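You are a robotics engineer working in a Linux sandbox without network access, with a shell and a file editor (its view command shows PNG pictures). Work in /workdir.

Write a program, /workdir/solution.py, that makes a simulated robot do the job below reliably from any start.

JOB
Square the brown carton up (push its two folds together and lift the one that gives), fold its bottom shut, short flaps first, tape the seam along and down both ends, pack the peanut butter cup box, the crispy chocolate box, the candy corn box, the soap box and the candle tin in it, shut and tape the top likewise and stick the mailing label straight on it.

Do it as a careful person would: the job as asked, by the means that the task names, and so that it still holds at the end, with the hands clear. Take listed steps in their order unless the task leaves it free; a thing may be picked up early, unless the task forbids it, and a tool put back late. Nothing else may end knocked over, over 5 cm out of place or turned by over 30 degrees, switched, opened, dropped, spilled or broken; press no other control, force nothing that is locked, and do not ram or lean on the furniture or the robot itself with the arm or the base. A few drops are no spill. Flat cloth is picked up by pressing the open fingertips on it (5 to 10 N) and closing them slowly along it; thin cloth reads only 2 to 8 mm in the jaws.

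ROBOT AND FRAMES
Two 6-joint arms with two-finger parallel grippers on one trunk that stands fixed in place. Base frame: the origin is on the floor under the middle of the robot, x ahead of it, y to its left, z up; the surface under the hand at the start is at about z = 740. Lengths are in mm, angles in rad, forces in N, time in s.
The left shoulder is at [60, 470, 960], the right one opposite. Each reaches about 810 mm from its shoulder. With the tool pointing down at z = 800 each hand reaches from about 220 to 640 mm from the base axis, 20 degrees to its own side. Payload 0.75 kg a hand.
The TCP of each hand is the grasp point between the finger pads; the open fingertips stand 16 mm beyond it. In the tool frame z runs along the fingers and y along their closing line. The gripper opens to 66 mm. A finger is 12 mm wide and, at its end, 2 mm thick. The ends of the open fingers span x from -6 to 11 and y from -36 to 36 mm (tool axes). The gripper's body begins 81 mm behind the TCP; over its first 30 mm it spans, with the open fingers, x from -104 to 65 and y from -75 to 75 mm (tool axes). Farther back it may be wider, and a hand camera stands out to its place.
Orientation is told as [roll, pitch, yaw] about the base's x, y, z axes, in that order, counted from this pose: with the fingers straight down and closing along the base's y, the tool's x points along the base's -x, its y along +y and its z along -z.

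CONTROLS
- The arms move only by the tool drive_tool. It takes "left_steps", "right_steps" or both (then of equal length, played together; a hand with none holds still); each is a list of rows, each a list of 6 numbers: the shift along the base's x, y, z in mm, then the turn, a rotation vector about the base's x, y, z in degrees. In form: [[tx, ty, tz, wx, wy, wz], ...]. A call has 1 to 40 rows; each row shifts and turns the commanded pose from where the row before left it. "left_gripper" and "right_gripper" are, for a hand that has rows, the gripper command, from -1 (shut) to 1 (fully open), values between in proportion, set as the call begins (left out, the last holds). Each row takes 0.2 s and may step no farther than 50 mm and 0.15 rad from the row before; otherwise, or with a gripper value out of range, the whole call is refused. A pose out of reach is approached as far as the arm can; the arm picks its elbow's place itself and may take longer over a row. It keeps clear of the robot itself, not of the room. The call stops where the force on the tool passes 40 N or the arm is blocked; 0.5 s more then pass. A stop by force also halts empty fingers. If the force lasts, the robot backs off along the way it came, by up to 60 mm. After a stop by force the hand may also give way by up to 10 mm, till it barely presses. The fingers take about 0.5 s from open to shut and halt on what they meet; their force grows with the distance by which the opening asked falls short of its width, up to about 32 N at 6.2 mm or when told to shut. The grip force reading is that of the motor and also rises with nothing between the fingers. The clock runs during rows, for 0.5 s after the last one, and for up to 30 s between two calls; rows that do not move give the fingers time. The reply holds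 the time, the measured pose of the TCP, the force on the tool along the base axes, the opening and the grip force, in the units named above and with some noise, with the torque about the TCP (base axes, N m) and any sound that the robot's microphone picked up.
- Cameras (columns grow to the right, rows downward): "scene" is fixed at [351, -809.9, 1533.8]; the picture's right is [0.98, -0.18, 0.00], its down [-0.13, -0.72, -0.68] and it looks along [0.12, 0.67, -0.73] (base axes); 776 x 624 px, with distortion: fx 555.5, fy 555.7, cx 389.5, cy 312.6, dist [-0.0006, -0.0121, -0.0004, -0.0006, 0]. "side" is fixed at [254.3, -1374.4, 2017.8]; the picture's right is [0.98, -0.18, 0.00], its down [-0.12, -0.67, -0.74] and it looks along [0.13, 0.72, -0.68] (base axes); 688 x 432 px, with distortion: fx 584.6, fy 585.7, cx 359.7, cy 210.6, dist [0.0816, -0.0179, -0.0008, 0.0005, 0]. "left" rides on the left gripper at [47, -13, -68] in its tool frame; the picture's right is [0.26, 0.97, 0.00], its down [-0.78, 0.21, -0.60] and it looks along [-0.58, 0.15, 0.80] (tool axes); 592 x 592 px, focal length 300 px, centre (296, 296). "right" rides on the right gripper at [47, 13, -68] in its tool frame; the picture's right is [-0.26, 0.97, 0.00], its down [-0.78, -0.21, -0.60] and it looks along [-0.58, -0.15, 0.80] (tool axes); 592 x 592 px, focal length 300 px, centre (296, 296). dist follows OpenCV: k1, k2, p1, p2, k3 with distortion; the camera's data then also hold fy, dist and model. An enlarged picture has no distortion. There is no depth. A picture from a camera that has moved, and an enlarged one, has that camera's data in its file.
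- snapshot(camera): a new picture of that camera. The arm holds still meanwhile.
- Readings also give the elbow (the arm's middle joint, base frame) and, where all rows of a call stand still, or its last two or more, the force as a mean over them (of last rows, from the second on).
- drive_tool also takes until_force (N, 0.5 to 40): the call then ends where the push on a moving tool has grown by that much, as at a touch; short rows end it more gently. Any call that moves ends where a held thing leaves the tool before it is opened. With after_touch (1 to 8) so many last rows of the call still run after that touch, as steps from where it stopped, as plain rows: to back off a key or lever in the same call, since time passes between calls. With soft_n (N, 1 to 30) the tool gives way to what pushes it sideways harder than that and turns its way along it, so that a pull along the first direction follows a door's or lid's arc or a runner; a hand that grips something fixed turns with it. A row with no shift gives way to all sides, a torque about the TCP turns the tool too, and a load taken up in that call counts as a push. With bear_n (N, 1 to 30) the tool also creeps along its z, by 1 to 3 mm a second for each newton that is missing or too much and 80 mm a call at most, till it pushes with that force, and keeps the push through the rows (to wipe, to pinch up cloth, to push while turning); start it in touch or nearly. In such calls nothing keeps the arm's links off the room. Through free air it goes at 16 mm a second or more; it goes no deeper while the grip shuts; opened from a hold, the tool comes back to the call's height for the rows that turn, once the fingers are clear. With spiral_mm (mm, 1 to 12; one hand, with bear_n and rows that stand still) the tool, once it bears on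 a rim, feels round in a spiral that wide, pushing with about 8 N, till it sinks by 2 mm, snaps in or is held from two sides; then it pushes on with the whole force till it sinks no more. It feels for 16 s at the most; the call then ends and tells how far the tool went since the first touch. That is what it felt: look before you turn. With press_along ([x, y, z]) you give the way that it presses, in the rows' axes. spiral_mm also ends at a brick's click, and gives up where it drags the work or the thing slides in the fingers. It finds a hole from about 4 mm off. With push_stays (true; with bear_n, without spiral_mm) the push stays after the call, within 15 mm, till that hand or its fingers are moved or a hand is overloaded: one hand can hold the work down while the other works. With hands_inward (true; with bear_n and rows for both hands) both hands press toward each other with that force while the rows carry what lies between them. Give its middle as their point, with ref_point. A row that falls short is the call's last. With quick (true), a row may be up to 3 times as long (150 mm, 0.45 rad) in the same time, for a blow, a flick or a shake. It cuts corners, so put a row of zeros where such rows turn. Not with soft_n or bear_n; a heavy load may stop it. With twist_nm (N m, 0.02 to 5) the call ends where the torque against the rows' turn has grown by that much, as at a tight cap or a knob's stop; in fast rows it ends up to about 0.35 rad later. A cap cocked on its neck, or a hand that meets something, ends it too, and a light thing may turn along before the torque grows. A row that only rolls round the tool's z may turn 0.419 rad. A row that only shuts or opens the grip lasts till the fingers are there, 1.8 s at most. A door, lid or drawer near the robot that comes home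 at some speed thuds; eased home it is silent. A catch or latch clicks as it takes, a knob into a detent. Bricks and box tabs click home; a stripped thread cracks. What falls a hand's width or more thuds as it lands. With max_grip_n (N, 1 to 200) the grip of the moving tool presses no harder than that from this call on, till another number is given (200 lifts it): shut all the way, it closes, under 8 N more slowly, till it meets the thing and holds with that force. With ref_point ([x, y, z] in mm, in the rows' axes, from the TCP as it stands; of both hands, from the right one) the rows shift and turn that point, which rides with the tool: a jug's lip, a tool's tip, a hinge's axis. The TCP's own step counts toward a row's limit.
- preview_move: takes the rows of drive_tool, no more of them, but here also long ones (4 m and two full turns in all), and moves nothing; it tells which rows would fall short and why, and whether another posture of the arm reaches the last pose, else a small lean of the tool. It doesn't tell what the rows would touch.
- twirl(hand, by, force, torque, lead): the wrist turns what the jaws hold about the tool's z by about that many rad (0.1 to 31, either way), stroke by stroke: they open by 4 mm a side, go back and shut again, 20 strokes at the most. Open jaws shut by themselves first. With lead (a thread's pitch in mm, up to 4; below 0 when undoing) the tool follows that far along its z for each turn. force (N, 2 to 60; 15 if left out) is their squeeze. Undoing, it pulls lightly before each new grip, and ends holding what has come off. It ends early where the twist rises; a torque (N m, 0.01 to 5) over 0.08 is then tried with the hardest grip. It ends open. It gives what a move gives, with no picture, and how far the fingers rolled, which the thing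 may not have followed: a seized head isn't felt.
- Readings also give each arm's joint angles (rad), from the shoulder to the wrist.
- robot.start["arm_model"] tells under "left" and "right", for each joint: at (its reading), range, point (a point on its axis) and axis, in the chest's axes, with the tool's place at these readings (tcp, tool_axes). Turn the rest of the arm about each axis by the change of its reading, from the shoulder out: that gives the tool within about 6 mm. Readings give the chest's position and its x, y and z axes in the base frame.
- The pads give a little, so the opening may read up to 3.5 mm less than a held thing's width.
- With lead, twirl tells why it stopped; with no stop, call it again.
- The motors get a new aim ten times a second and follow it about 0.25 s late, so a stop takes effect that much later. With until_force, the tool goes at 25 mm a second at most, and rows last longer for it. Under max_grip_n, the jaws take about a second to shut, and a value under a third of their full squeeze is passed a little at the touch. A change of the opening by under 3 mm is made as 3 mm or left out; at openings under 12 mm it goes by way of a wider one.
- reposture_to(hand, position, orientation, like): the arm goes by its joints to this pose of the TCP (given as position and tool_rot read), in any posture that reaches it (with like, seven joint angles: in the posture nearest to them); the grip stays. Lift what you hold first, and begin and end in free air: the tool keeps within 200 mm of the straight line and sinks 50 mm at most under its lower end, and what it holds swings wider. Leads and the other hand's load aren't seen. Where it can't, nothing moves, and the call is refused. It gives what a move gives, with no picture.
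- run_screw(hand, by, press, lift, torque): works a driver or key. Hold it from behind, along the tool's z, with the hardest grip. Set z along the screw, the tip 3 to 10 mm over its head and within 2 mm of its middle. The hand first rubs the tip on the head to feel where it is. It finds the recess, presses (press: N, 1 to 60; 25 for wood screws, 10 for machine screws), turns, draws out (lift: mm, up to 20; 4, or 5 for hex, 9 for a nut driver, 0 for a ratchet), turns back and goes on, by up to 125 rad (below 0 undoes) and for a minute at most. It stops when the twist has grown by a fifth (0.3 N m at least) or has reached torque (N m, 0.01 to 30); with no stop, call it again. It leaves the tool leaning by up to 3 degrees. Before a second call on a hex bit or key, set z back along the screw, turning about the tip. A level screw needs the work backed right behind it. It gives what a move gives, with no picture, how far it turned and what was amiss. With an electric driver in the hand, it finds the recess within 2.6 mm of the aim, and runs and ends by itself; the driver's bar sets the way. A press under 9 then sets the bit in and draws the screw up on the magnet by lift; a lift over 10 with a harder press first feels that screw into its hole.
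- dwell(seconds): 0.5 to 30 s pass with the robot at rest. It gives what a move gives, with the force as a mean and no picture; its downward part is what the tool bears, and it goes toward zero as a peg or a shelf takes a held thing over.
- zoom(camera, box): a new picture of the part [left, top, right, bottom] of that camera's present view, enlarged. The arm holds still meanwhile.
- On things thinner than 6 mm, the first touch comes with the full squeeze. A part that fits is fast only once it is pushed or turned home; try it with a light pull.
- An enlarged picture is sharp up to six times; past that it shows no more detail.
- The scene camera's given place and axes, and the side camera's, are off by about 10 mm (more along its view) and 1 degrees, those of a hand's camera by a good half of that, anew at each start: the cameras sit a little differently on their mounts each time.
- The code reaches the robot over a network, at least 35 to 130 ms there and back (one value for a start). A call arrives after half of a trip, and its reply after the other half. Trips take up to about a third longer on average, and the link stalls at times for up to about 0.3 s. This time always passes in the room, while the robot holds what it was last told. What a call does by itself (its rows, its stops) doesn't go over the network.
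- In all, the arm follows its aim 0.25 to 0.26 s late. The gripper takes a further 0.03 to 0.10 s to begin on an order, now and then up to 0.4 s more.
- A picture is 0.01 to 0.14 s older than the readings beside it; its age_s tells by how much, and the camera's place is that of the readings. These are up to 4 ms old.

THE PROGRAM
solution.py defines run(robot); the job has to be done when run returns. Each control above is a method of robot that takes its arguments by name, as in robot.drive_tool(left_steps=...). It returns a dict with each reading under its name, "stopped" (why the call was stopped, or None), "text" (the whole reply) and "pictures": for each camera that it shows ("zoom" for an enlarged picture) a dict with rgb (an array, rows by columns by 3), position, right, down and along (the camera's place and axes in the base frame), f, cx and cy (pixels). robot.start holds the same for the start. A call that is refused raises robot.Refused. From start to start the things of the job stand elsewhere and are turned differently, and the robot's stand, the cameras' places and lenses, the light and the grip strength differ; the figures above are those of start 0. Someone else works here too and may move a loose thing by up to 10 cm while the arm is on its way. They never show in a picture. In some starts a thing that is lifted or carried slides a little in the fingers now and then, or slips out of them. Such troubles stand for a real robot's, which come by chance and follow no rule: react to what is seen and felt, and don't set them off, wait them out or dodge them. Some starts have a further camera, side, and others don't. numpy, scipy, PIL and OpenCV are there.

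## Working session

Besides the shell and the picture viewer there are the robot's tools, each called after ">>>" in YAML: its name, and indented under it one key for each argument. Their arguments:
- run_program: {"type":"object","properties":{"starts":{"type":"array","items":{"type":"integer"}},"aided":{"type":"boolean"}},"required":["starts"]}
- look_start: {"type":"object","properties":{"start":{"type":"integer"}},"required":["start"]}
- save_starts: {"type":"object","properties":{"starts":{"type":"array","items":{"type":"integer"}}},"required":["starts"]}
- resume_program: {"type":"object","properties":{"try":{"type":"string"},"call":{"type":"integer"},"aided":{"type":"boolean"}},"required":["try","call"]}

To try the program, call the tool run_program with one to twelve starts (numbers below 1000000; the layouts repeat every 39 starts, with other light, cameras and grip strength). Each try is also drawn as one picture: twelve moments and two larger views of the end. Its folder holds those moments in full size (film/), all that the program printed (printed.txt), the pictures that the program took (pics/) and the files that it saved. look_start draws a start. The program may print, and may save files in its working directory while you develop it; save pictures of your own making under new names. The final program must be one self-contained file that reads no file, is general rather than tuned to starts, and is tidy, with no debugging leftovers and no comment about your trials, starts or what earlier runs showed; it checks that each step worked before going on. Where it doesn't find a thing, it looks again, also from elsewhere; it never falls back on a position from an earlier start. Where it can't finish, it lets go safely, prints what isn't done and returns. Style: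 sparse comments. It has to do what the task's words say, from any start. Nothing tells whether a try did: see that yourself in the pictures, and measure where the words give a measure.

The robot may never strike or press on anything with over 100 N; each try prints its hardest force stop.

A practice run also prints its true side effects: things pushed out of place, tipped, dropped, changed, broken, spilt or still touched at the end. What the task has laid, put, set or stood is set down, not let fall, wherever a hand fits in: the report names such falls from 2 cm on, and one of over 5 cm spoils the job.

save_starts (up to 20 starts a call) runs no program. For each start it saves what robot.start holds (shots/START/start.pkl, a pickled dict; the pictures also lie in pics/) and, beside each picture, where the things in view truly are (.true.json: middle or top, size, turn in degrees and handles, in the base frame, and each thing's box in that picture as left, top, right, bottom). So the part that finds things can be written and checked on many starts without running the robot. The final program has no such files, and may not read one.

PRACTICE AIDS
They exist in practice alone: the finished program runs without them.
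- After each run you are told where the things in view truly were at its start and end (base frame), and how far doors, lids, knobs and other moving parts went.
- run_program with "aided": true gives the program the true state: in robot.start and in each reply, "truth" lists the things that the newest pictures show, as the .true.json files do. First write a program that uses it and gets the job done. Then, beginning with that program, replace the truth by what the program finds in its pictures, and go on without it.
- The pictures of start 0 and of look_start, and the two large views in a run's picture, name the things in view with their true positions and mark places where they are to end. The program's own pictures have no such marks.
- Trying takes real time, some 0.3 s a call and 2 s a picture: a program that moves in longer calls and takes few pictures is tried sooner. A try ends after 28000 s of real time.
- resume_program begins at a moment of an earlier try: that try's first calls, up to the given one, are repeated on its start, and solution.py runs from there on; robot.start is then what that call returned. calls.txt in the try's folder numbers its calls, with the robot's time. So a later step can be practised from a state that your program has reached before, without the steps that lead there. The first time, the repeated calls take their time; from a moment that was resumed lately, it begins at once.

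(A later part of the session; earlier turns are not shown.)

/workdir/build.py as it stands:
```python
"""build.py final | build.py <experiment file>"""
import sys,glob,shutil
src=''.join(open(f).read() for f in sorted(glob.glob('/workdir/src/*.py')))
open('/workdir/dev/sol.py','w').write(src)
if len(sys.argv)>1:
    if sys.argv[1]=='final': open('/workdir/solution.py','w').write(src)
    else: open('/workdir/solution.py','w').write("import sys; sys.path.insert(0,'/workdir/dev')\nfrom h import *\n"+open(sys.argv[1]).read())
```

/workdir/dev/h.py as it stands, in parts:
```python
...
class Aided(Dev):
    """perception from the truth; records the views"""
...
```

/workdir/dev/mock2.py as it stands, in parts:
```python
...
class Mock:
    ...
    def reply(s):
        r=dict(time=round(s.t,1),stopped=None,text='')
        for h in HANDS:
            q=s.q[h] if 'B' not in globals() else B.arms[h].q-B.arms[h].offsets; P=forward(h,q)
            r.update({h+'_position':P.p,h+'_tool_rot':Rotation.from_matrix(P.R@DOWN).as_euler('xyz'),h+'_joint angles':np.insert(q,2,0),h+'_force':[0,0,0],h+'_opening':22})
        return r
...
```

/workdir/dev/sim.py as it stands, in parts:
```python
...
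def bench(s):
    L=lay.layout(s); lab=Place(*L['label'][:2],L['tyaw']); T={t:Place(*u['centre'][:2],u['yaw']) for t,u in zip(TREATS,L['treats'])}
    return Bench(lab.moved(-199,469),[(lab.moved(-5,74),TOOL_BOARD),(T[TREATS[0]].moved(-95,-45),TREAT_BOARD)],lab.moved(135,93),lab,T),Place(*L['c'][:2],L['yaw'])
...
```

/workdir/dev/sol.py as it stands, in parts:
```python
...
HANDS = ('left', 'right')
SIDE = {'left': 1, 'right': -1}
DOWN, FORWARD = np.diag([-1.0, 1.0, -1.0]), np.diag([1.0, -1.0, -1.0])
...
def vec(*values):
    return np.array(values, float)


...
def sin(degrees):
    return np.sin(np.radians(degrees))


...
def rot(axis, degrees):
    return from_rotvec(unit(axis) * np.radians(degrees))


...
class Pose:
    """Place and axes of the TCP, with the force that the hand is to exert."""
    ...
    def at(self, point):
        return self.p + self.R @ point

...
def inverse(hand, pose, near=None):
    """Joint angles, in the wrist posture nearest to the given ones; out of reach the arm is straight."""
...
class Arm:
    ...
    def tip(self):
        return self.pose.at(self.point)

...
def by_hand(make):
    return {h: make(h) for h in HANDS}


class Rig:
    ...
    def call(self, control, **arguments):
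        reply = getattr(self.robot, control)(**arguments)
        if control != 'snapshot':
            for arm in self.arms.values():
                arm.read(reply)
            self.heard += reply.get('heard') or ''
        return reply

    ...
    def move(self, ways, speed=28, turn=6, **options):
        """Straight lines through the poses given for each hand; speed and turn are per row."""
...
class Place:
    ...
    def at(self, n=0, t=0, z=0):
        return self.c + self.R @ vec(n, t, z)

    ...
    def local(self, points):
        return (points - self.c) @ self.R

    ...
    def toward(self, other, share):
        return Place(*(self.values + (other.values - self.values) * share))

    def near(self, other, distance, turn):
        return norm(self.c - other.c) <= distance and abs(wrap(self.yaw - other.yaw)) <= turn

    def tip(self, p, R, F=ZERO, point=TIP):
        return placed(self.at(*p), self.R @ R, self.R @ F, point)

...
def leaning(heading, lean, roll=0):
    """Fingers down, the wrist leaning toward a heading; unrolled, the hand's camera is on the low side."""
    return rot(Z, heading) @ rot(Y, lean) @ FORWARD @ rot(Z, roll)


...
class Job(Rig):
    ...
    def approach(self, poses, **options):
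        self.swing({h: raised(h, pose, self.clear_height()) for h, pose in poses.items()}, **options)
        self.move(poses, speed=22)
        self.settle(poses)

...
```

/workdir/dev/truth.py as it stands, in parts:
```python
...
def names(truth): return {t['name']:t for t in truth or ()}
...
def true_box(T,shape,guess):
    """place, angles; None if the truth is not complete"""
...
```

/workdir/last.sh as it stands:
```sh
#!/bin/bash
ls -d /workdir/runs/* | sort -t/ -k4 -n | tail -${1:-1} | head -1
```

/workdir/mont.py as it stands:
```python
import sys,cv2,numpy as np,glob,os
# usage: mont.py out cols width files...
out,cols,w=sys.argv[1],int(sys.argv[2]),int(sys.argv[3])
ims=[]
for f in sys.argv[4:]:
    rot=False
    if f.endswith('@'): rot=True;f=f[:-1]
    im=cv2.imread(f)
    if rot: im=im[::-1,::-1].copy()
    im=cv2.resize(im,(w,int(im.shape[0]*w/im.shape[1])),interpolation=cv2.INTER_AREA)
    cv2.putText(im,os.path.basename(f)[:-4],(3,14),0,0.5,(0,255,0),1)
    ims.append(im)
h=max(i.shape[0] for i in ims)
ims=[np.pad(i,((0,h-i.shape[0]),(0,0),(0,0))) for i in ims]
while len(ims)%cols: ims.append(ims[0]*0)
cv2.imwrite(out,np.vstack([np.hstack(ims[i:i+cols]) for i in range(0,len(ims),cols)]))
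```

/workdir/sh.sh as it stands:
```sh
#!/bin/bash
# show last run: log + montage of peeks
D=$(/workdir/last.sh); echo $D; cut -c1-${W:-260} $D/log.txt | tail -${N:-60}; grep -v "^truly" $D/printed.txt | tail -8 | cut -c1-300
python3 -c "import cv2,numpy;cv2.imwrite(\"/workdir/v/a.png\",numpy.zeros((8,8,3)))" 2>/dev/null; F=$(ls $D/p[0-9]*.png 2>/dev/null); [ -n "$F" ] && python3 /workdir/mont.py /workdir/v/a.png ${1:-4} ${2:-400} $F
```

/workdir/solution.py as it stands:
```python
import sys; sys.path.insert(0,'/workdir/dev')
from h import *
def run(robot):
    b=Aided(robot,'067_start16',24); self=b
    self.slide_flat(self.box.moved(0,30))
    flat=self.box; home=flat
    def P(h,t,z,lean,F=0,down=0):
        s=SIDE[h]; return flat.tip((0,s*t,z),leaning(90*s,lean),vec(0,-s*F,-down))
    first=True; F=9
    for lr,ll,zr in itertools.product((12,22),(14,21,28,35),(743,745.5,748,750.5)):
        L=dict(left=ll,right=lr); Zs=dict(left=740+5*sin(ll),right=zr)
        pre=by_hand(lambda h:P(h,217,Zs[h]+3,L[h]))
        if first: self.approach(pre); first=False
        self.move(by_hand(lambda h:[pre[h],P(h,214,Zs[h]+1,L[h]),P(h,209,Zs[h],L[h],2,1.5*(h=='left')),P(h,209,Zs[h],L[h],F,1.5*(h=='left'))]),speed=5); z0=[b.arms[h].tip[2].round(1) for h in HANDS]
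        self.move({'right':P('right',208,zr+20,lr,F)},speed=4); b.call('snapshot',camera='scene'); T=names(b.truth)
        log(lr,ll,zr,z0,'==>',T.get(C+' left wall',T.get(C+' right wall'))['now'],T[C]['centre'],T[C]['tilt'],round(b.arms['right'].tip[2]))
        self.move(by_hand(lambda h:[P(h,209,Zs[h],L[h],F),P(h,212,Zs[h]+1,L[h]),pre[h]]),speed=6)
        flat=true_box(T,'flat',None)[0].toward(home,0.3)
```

```bash
cd /workdir && W=230 ./sh.sh 3 520 | sed 's/np.float64//g'
```

```text
/workdir/runs/070_start16
[35] t=45.9 flat (438.5, 16.0) turned 1.0 d[-0.5 -4. ] 1.0 wall 2.0 z 749.0 tilt 0 
12 14 743 [(740.4), (741.6)] ==> 2.0 [438.0, 99.0, 747.0] 3 761
12 14 745.5 [(741.2), (743.7)] ==> 8.0 [439.0, 98.0, 742.0] 0 764
12 14 748 [(740.5), (746.3)] ==> 8.6 [440.0, 97.0, 742.0] 0 766
12 14 750.5 [(741.4), (748.5)] ==> 2.0 [433.0, 64.0, 742.0] 0 773
12 21 743 [(741.9), (747.8)] ==> 2.0 [417.0, 50.0, 746.0] 2 765
12 21 745.5 [(743.5), (748.6)] ==> 2.0 [458.0, 44.0, 746.0] 2 766
12 21 748 [(743.1), (749.9)] ==> 2.0 [465.0, 35.0, 745.0] 2 771
12 21 750.5 [(741.3), (752.2)] ==> 2.0 [461.0, 34.0, 743.0] 1 774
12 28 743 [(741.9), (748.3)] ==> 2.0 [457.0, 34.0, 746.0] 2 767
12 28 745.5 [(742.2), (748.7)] ==> 2.0 [457.0, 34.0, 746.0] 2 767
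12 28 748 [(742.0), (751.1)] ==> 2.0 [457.0, 34.0, 746.0] 2 771
12 28 750.5 [(742.8), (752.3)] ==> 2.0 [459.0, 34.0, 743.0] 1 773
12 35 743 [(743.1), (748.4)] ==> 2.0 [451.0, 32.0, 747.0] 2 766
12 35 745.5 [(743.3), (748.9)] ==> 2.0 [449.0, 33.0, 747.0] 2 769
12 35 748 [(744.5), (749.9)] ==> 2.0 [448.0, 33.0, 745.0] 2 771
12 35 750.5 [(742.7), (753.9)] ==> 2.0 [440.0, 32.0, 743.0] 1 774
22 14 743 [(741.1), (748.9)] ==> 2.0 [436.0, 32.0, 746.0] 2 766
22 14 745.5 [(740.5), (748.9)] ==> 2.0 [436.0, 32.0, 746.0] 2 768
22 14 748 [(742.2), (749.9)] ==> 2.0 [432.0, 31.0, 745.0] 2 770
22 14 750.5 [(742.7), (753.2)] ==> 2.0 [433.0, 32.0, 745.0] 2 772
22 21 743 [(741.9), (749.3)] ==> 2.0 [428.0, 31.0, 746.0] 2 766
22 21 745.5 [(742.8), (749.2)] ==> 2.0 [423.0, 31.0, 746.0] 2 769
22 21 748 [(741.9), (750.7)] ==> 2.0 [423.0, 31.0, 746.0] 2 771
22 21 750.5 [(741.9), (752.8)] ==> 2.0 [422.0, 30.0, 744.0] 1 772
22 28 743 [(741.9), (748.8)] ==> 2.0 [421.0, 30.0, 746.0] 2 766
22 28 745.5 [(742.8), (749.6)] ==> 2.0 [420.0, 30.0, 746.0] 2 767
22 28 748 [(742.3), (750.4)] ==> 2.0 [420.0, 30.0, 746.0] 2 769
22 28 750.5 [(742.9), (751.6)] ==> 2.0 [420.0, 30.0, 744.0] 1 773
22 35 743 [(741.8), (749.0)] ==> 2.0 [416.0, 30.0, 747.0] 2 765
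22 35 745.5 [(742.7), (748.9)] ==> 2.0 [412.0, 29.0, 747.0] 2 767
22 35 748 [(743.5), (749.6)] ==> 2.0 [413.0, 30.0, 746.0] 2 769
22 35 750.5 [(744.2), (752.3)] ==> 2.0 [413.0, 30.0, 744.0] 1 773
```

```bash
cd /workdir && cat > exp/e3.py <<'E'
def run(robot):
    b=Aided(robot,'070_start16',35); self=b
    flat=self.box; home=flat
    def P(h,t,z,lean,F=0,down=0):
        s=SIDE[h]; return flat.tip((0,s*t,z),leaning(90*s,lean),vec(0,-s*F,-down))
    first=True
    for F,lr,ll,zr in list(itertools.product((15,),(12,),(16,22,28),(741,744,746)))+list(itertools.product((9,15),(2,19),(22,),(741,744,746))):
        L=dict(left=ll,right=lr); Zs=dict(left=740+5*sin(ll),right=zr)
        pre=by_hand(lambda h:P(h,217,Zs[h]+3,L[h]))
        if first: self.approach(pre); first=False
        FF=dict(left=F-4,right=F); dn=dict(left=5,right=0)
        self.move(by_hand(lambda h:[pre[h],P(h,213,Zs[h]+1,L[h]),P(h,210,Zs[h],L[h],1,dn[h]/2),P(h,210,Zs[h],L[h],FF[h],dn[h])]),speed=5); z0=[(flat.local(b.arms[h].tip)[1:].round(1).tolist(),b.reply[h+'_force'][1]) for h in HANDS]
        self.move({'right':P('right',209,zr+20,lr,F)},speed=4); b.call('snapshot',camera='scene'); T=names(b.truth)
        log(F,lr,ll,zr,z0,'==>',T.get(C+' left wall',T.get(C+' right wall'))['now'],T[C]['centre'],T[C]['tilt'],round(b.arms['right'].tip[2]))
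        self.move(by_hand(lambda h:[P(h,210,Zs[h],L[h],FF[h]-3,dn[h]),P(h,212,Zs[h]+1,L[h]),pre[h]]),speed=6)
        flat=true_box(T,'flat',None)[0].toward(home,0.3)
        if not flat.near(home,15,5): return
E
python3 build.py exp/e3.py
```

```text
(no output)
```

>>> resume_program:
  try: "070_start16"
  call: 35
  aided: true

```text
start 16: the program ran to its end; ended at 119 s after 39 calls; force stops 0; side effects: none; picture: runs/071_start16/film.png
truly, at the start (base frame, mm): brown carton middle [439.0, 75.0, 742.0], turned -90.0 degrees; peanut butter cup box middle [611.0, 437.0, 760.0], turned -6.0 degrees; brown carton inside top [394.0, 75.0, 828.0], turned -90.0 degrees; crispy chocolate box middle [601.0, 345.0, 759.0], turned -4.0 degrees; candy corn box middle [477.0, 452.0, 761.0], turned -9.0 degrees; soap box middle [472.0, 359.0, 761.0], turned -6.0 degrees; candle tin middle [384.0, 408.0, 764.0], turned -96.0 degrees; mailing label middle [464.0, -469.0, 821.0], turned -90.0 degrees; brown carton back bottom flap middle [345.0, -95.0, 752.0], turned to 0.0 degrees (shut 90.0, open 0.0); brown carton front bottom flap middle [345.0, 75.0, 742.0], turned to 0.0 degrees (shut 90.0, open 0.0); brown carton left bottom flap middle [349.0, 110.0, 749.0], turned to 0.0 degrees (shut 90.0, open 0.0); brown carton back wall middle [439.0, -95.0, 752.0], turned to 178.0 degrees (shut 90.0, open 0.0); brown carton right bottom flap middle [349.0, -130.0, 745.0], turned to -0.0 degrees (shut 90.0, open 0.0); brown carton left wall middle [439.0, 110.0, 749.0], turned to 2.0 degrees (shut 90.0, open 0.0); brown carton right wall middle [439.0, -130.0, 745.0], turned to 2.0 degrees (shut 90.0, open 0.0); brown carton back top flap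 middle [533.0, -95.0, 752.0], turned to 0.0 degrees (shut 90.0, open 0.0)
truly, at the end (base frame, mm): brown carton middle [460.0, 103.0, 742.0], turned -88.0 degrees; peanut butter cup box middle [611.0, 437.0, 760.0], turned -6.0 degrees; brown carton inside top [416.0, 101.0, 828.0], turned -88.0 degrees; crispy chocolate box middle [601.0, 345.0, 759.0], turned -4.0 degrees; candy corn box middle [477.0, 452.0, 761.0], turned -9.0 degrees; soap box middle [472.0, 359.0, 761.0], turned -6.0 degrees; candle tin middle [384.0, 408.0, 764.0], turned -96.0 degrees; mailing label middle [464.0, -469.0, 821.0], turned -90.0 degrees; brown carton left wall middle [459.0, 138.0, 749.0], turned to 2.0 degrees (shut 90.0, open 0.0); brown carton right wall middle [466.0, -102.0, 745.0], turned to 2.0 degrees (shut 90.0, open 0.0); black tape gun middle [458.0, -326.0, 775.0], turned 0.0 degrees; brown carton right bottom flap middle [376.0, -105.0, 745.0], turned to 0.1 degrees (shut 90.0, open 0.0); brown carton left bottom flap middle [369.0, 135.0, 749.0], turned to 0.0 degrees (shut 90.0, open 0.0); brown carton back wall middle [465.0, -67.0, 752.0], turned to 178.0 degrees (shut 90.0, open 0.0); brown carton left top flap middle [549.0, 140.0, 749.0], turned to 0.0 degrees (shut 90.0, open 0.0); brown carton right top flap middle [556.0, -100.0, 745.0], turned to 0.0 degrees (shut 90.0, open 0.0)
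truly, parts that move: brown carton back bottom flap turns from 90 (shut) to 0 (open) degrees: 0 at the start, 0 to 0 on the way, 0 at the end; brown carton front bottom flap turns from 90 (shut) to 0 (open) degrees: 0 at the start, 0 to 0.1 on the way, 0.1 at the end; brown carton left bottom flap turns from 90 (shut) to 0 (open) degrees: 0 at the start, 0 to 0 on the way, 0 at the end; brown carton back wall turns from 90 (shut) to 0 (open) degrees: 178 at the start, 170.4 to 178 on the way, 178 at the end; brown carton right bottom flap turns from 90 (shut) to 0 (open) degrees: -0 at the start, -0 to 0.1 on the way, 0.1 at the end; brown carton left wall turns from 90 (shut) to 0 (open) degrees: 2 at the start, 2 to 9.6 on the way, 2 at the end; brown carton right wall turns from 90 (shut) to 0 (open) degrees: 2 at the start, 2 to 9.6 on the way, 2 at the end; brown carton back top flap turns from 90 (shut) to 0 (open) degrees: 0 at the start, 0 to 0 on the way, 0 at the end
```

```bash
cd /workdir && W=230 ./sh.sh 3 520 | sed 's/np.float64//g'
```

```text
/workdir/runs/071_start16
15 12 16 741 [([211.3, 740.8], 20.7), ([-209.4, 741.7], -25.9)] ==> 8.7 [439.0, 101.0, 742.0] 0 761
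15 12 16 744 [([212.0, 740.7], 17.1), ([-208.3, 744.5], -21.2)] ==> 8.3 [443.0, 102.0, 742.0] 0 764
15 12 16 746 [([211.9, 740.4], 19.8), ([-208.1, 745.6], -23.2)] ==> 9.1 [444.0, 102.0, 742.0] 0 766
15 12 22 741 [([211.8, 741.2], 20.2), ([-208.6, 741.5], -25.1)] ==> 8.6 [445.0, 102.0, 742.0] 0 761
15 12 22 744 [([209.7, 741.2], 20.0), ([-210.1, 743.7], -22.9)] ==> 8.1 [448.0, 101.0, 742.0] 0 764
15 12 22 746 [([212.9, 741.4], 17.4), ([-207.1, 745.7], -19.4)] ==> 9.3 [450.0, 103.0, 742.0] 0 767
15 12 28 741 [([211.4, 741.7], 20.7), ([-207.5, 741.0], -23.7)] ==> 9.6 [454.0, 104.0, 743.0] 0 763
15 12 28 744 [([209.9, 742.0], 17.4), ([-210.3, 743.6], -21.1)] ==> 8.2 [456.0, 102.0, 742.0] 0 764
15 12 28 746 [([211.3, 742.9], 18.7), ([-207.7, 745.8], -22.6)] ==> 3.1 [459.0, 103.0, 747.0] 2 767
```

```bash
cd /workdir
cat > /tmp/g.py <<'E'
import sys; sys.path.insert(0,'/workdir/dev')
from sim import *
np.set_printoptions(precision=2)
def pose(gun,cant,turn,above=0,pitch=38):
    R=rot(Z,turn)@rot(X,-cant)@rot(Y,-pitch)@DOWN@rot(Z,180)
    return Pose(gun.at(-184,33,766+above),gun.R@R)
for n in range(39):
    B,f=bench(n); g=B.gun
    q=inverse('right',pose(g,0,0)); 
    if q[4]<.45 or q[3]%(2*np.pi)<3.6:
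        print(n,g,q, 'up',inverse('right',pose(g,0,0,70)))
        for name,k in(('cant',lambda v:(v,0)),('turn',lambda v:(0,v))):
            print('    ',name,[(v,inverse('right',pose(g,*k(v)))[3:].round(2).tolist()) for v in((10,20) if name=='cant' else (-20,20))])
        print('     pitch',[(v,inverse('right',pose(g,0,0,0,v))[3:].round(2).tolist()) for v in(15,25,50)])
E
python3 /tmp/g.py
```

```text
0 (609.0, -465.6) turned -6.0 [ 0.27  0.41  2.46 -2.54  0.41 -0.26] up [ 0.27  0.13  2.46 -1.89  0.24 -0.94]
     cant [(10, [-2.1, 0.48, -0.69]), (20, [-1.81, 0.61, -0.99])]
     turn [(-20, [-1.82, 0.5, -0.55]), (20, [2.92, 0.4, 0.09])]
     pitch [(15, [-0.26, 0.3, -2.61]), (25, [-1.37, 0.14, -1.47]), (50, [-2.67, 0.78, -0.06])]
2 (604.8, -419.9) turned 11.0 [0.1  0.39 2.52 3.01 0.43 0.05] up [0.1  0.09 2.52 2.75 0.15 0.32]
     cant [(10, [-2.8, 0.47, -0.4]), (20, [-2.44, 0.57, -0.73])]
     turn [(-20, [-2.5, 0.44, -0.25]), (20, [2.24, 0.46, 0.35])]
     pitch [(15, [0.07, 0.26, 3.0]), (25, [2.23, 0.04, 0.84]), (50, [3.03, 0.83, 0.01])]
3 (613.7, -321.3) turned 2.0 [ 0.61  0.46  2.3  -2.08  0.39 -0.56] up [ 0.61  0.23  2.3  -1.48  0.34 -1.2 ]
     cant [(10, [-1.7, 0.51, -0.96]), (20, [-1.49, 0.65, -1.21])]
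     turn [(-20, [-1.47, 0.55, -0.79]), (20, [-2.97, 0.32, -0.09])]
     pitch [(15, [-0.3, 0.4, -2.41]), (25, [-0.98, 0.25, -1.7]), (50, [-2.36, 0.7, -0.21])]
6 (649.6, -396.7) turned -8.0 [ 0.47  0.5   2.2  -1.88  0.38 -0.73] up [ 0.47  0.29  2.2  -1.34  0.37 -1.31]
     cant [(10, [-1.55, 0.52, -1.1]), (20, [-1.39, 0.67, -1.31])]
     turn [(-20, [-1.34, 0.58, -0.9]), (20, [-2.81, 0.26, -0.21])]
     pitch [(15, [-0.28, 0.46, -2.39]), (25, [-0.84, 0.3, -1.82]), (50, [-2.24, 0.65, -0.31])]
9 (603.9, -338.6) turned 17.0 [0.3  0.4  2.47 3.14 0.4  0.  ] up [0.3  0.12 2.48 3.13 0.12 0.01]
     cant [(10, [-2.65, 0.44, -0.47]), (20, [-2.3, 0.55, -0.81])]
     turn [(-20, [-2.33, 0.43, -0.35]), (20, [2.33, 0.43, 0.35])]
     pitch [(15, [0.0, 0.28, 3.14]), (25, [0.36, 0.0, 2.78]), (50, [3.14, 0.79, 0.0])]
10 (608.7, -389.3) turned 2.0 [ 0.4   0.41  2.44 -2.54  0.4  -0.27] up [ 0.4   0.15  2.44 -1.88  0.24 -0.96]
     cant [(10, [-2.09, 0.48, -0.71]), (20, [-1.81, 0.6, -1.01])]
     turn [(-20, [-1.81, 0.49, -0.57]), (20, [2.91, 0.39, 0.11])]
     pitch [(15, [-0.24, 0.31, -2.63]), (25, [-1.3, 0.14, -1.55]), (50, [-2.68, 0.77, -0.07])]
13 (596.7, -375.1) turned 8.0 [ 0.36  0.39  2.5  -2.81  0.42 -0.13] up [ 0.36  0.1   2.5  -2.3   0.18 -0.66]
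     cant [(10, [-2.36, 0.48, -0.57]), (20, [-2.04, 0.59, -0.88])]
     turn [(-20, [-2.06, 0.48, -0.43]), (20, [2.68, 0.43, 0.18])]
     pitch [(15, [-0.16, 0.27, -2.82]), (25, [-1.71, 0.08, -1.26]), (50, [-2.88, 0.82, -0.02])]
14 (604.6, -402.1) turned -5.0 [ 0.49  0.43  2.4  -2.2   0.43 -0.43] up [ 0.49  0.17  2.4  -1.59  0.34 -1.08]
     cant [(10, [-1.8, 0.52, -0.84]), (20, [-1.57, 0.65, -1.1])]
     turn [(-20, [-1.56, 0.55, -0.67]), (20, [-3.02, 0.38, -0.06])]
     pitch [(15, [-0.34, 0.35, -2.38]), (25, [-1.19, 0.22, -1.5]), (50, [-2.41, 0.75, -0.14])]
15 (594.7, -304.1) turned 8.0 [ 0.6   0.43  2.39 -2.35  0.4  -0.38] up [ 0.6   0.17  2.39 -1.69  0.28 -1.07]
     cant [(10, [-1.93, 0.49, -0.81]), (20, [-1.67, 0.62, -1.09])]
     turn [(-20, [-1.66, 0.52, -0.66]), (20, [3.07, 0.36, 0.03])]
     pitch [(15, [-0.28, 0.35, -2.52]), (25, [-1.16, 0.18, -1.62]), (50, [-2.54, 0.74, -0.12])]
16 (599.0, -376.0) turned 0.0 [ 0.5   0.42  2.43 -2.34  0.42 -0.35] up [ 0.5   0.15  2.43 -1.7   0.3  -1.03]
     cant [(10, [-1.92, 0.51, -0.78]), (20, [-1.66, 0.64, -1.05])]
     turn [(-20, [-1.66, 0.53, -0.62]), (20, [3.13, 0.39, 0.01])]
     pitch [(15, [-0.32, 0.33, -2.46]), (25, [-1.27, 0.19, -1.48]), (50, [-2.51, 0.76, -0.1])]
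18 (592.4, -354.6) turned 5.0 [ 0.5   0.4   2.46 -2.5   0.42 -0.27] up [ 0.5   0.13  2.46 -1.85  0.26 -0.95]
     cant [(10, [-2.07, 0.49, -0.7]), (20, [-1.78, 0.62, -0.99])]
     turn [(-20, [-1.79, 0.51, -0.55]), (20, [2.97, 0.41, 0.07])]
     pitch [(15, [-0.28, 0.3, -2.56]), (25, [-1.4, 0.15, -1.42]), (50, [-2.64, 0.79, -0.06])]
19 (572.8, -319.0) turned 9.0 [ 0.59  0.39  2.5  -2.5   0.44 -0.24] up [ 0.59  0.11  2.5  -1.87  0.27 -0.91]
     cant [(10, [-2.08, 0.51, -0.66]), (20, [-1.79, 0.63, -0.96])]
     turn [(-20, [-1.8, 0.52, -0.51]), (20, [3.0, 0.43, 0.05])]
     pitch [(15, [-0.31, 0.29, -2.53]), (25, [-1.52, 0.15, -1.28]), (50, [-2.63, 0.81, -0.04])]
20 (594.6, -471.1) turned -5.0 [ 0.25  0.39  2.52 -2.65  0.45 -0.18] up [ 0.25  0.09  2.52 -2.06  0.23 -0.81]
     cant [(10, [-2.21, 0.5, -0.6]), (20, [-1.91, 0.61, -0.9])]
     turn [(-20, [-1.93, 0.51, -0.46]), (20, [2.86, 0.44, 0.1])]
     pitch [(15, [-0.25, 0.27, -2.65]), (25, [-1.68, 0.12, -1.2]), (50, [-2.74, 0.83, -0.02])]
23 (596.7, -363.3) turned 2.0 [ 0.51  0.41  2.43 -2.37  0.42 -0.33] up [ 0.51  0.15  2.44 -1.73  0.29 -1.02]
     cant [(10, [-1.95, 0.5, -0.76]), (20, [-1.69, 0.63, -1.04])]
     turn [(-20, [-1.69, 0.53, -0.61]), (20, [3.09, 0.39, 0.02])]
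     pitch [(15, [-0.31, 0.32, -2.48]), (25, [-1.29, 0.18, -1.47]), (50, [-2.54, 0.77, -0.09])]
24 (599.0, -376.0) turned 0.0 [ 0.5   0.42  2.43 -2.34  0.42 -0.35] up [ 0.5   0.15  2.43 -1.7   0.3  -1.03]
     cant [(10, [-1.92, 0.51, -0.78]), (20, [-1.66, 0.64, -1.05])]
     turn [(-20, [-1.66, 0.53, -0.62]), (20, [3.13, 0.39, 0.01])]
     pitch [(15, [-0.32, 0.33, -2.46]), (25, [-1.27, 0.19, -1.48]), (50, [-2.51, 0.76, -0.1])]
27 (599.7, -357.1) turned 8.0 [ 0.42  0.4   2.47 -2.7   0.41 -0.19] up [ 0.42  0.13  2.47 -2.09  0.2  -0.82]
     cant [(10, [-2.24, 0.47, -0.63]), (20, [-1.94, 0.59, -0.94])]
     turn [(-20, [-1.95, 0.48, -0.5]), (20, [2.76, 0.41, 0.16])]
     pitch [(15, [-0.2, 0.29, -2.74]), (25, [-1.44, 0.1, -1.48]), (50, [-2.8, 0.79, -0.04])]
29 (599.0, -376.0) turned 0.0 [ 0.5   0.42  2.43 -2.34  0.42 -0.35] up [ 0.5   0.15  2.43 -1.7   0.3  -1.03]
     cant [(10, [-1.92, 0.51, -0.78]), (20, [-1.66, 0.64, -1.05])]
     turn [(-20, [-1.66, 0.53, -0.62]), (20, [3.13, 0.39, 0.01])]
     pitch [(15, [-0.32, 0.33, -2.46]), (25, [-1.27, 0.19, -1.48]), (50, [-2.51, 0.76, -0.1])]
30 (599.0, -376.0) turned 0.0 [ 0.5   0.42  2.43 -2.34  0.42 -0.35] up [ 0.5   0.15  2.43 -1.7   0.3  -1.03]
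     cant [(10, [-1.92, 0.51, -0.78]), (20, [-1.66, 0.64, -1.05])]
     turn [(-20, [-1.66, 0.53, -0.62]), (20, [3.13, 0.39, 0.01])]
     pitch [(15, [-0.32, 0.33, -2.46]), (25, [-1.27, 0.19, -1.48]), (50, [-2.51, 0.76, -0.1])]
31 (589.7, -348.3) turned 2.0 [ 0.58  0.42  2.43 -2.28  0.43 -0.37] up [ 0.58  0.15  2.43 -1.66  0.32 -1.04]
     cant [(10, [-1.87, 0.52, -0.79]), (20, [-1.62, 0.65, -1.06])]
     turn [(-20, [-1.62, 0.55, -0.63]), (20, [-3.09, 0.39, -0.02])]
     pitch [(15, [-0.34, 0.33, -2.41]), (25, [-1.27, 0.2, -1.44]), (50, [-2.46, 0.77, -0.11])]
34 (564.8, -244.0) turned 10.0 [ 0.81  0.44  2.35 -2.07  0.43 -0.51] up [ 0.81  0.19  2.36 -1.5   0.37 -1.13]
     cant [(10, [-1.7, 0.53, -0.9]), (20, [-1.48, 0.67, -1.15])]
     turn [(-20, [-1.47, 0.58, -0.73]), (20, [-2.9, 0.36, -0.12])]
     pitch [(15, [-0.35, 0.38, -2.32]), (25, [-1.1, 0.25, -1.54]), (50, [-2.31, 0.73, -0.19])]
35 (649.0, -276.0) turned 0.0 [ 0.68  0.56  2.05 -1.61  0.4  -0.96] up [ 0.68  0.37  2.05 -1.17  0.43 -1.44]
     cant [(10, [-1.36, 0.55, -1.26]), (20, [-1.24, 0.72, -1.45])]
     turn [(-20, [-1.19, 0.63, -1.04]), (20, [-2.45, 0.21, -0.5])]
     pitch [(15, [-0.27, 0.55, -2.35]), (25, [-0.71, 0.38, -1.9]), (50, [-2.06, 0.62, -0.47])]
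38 (595.5, -366.4) turned 6.0 [ 0.43  0.4   2.48 -2.64  0.42 -0.21] up [ 0.43  0.12  2.48 -2.02  0.22 -0.86]
     cant [(10, [-2.19, 0.48, -0.64]), (20, [-1.89, 0.6, -0.94])]
     turn [(-20, [-1.9, 0.49, -0.5]), (20, [2.84, 0.41, 0.12])]
     pitch [(15, [-0.23, 0.29, -2.67]), (25, [-1.5, 0.12, -1.39]), (50, [-2.74, 0.8, -0.04])]
```

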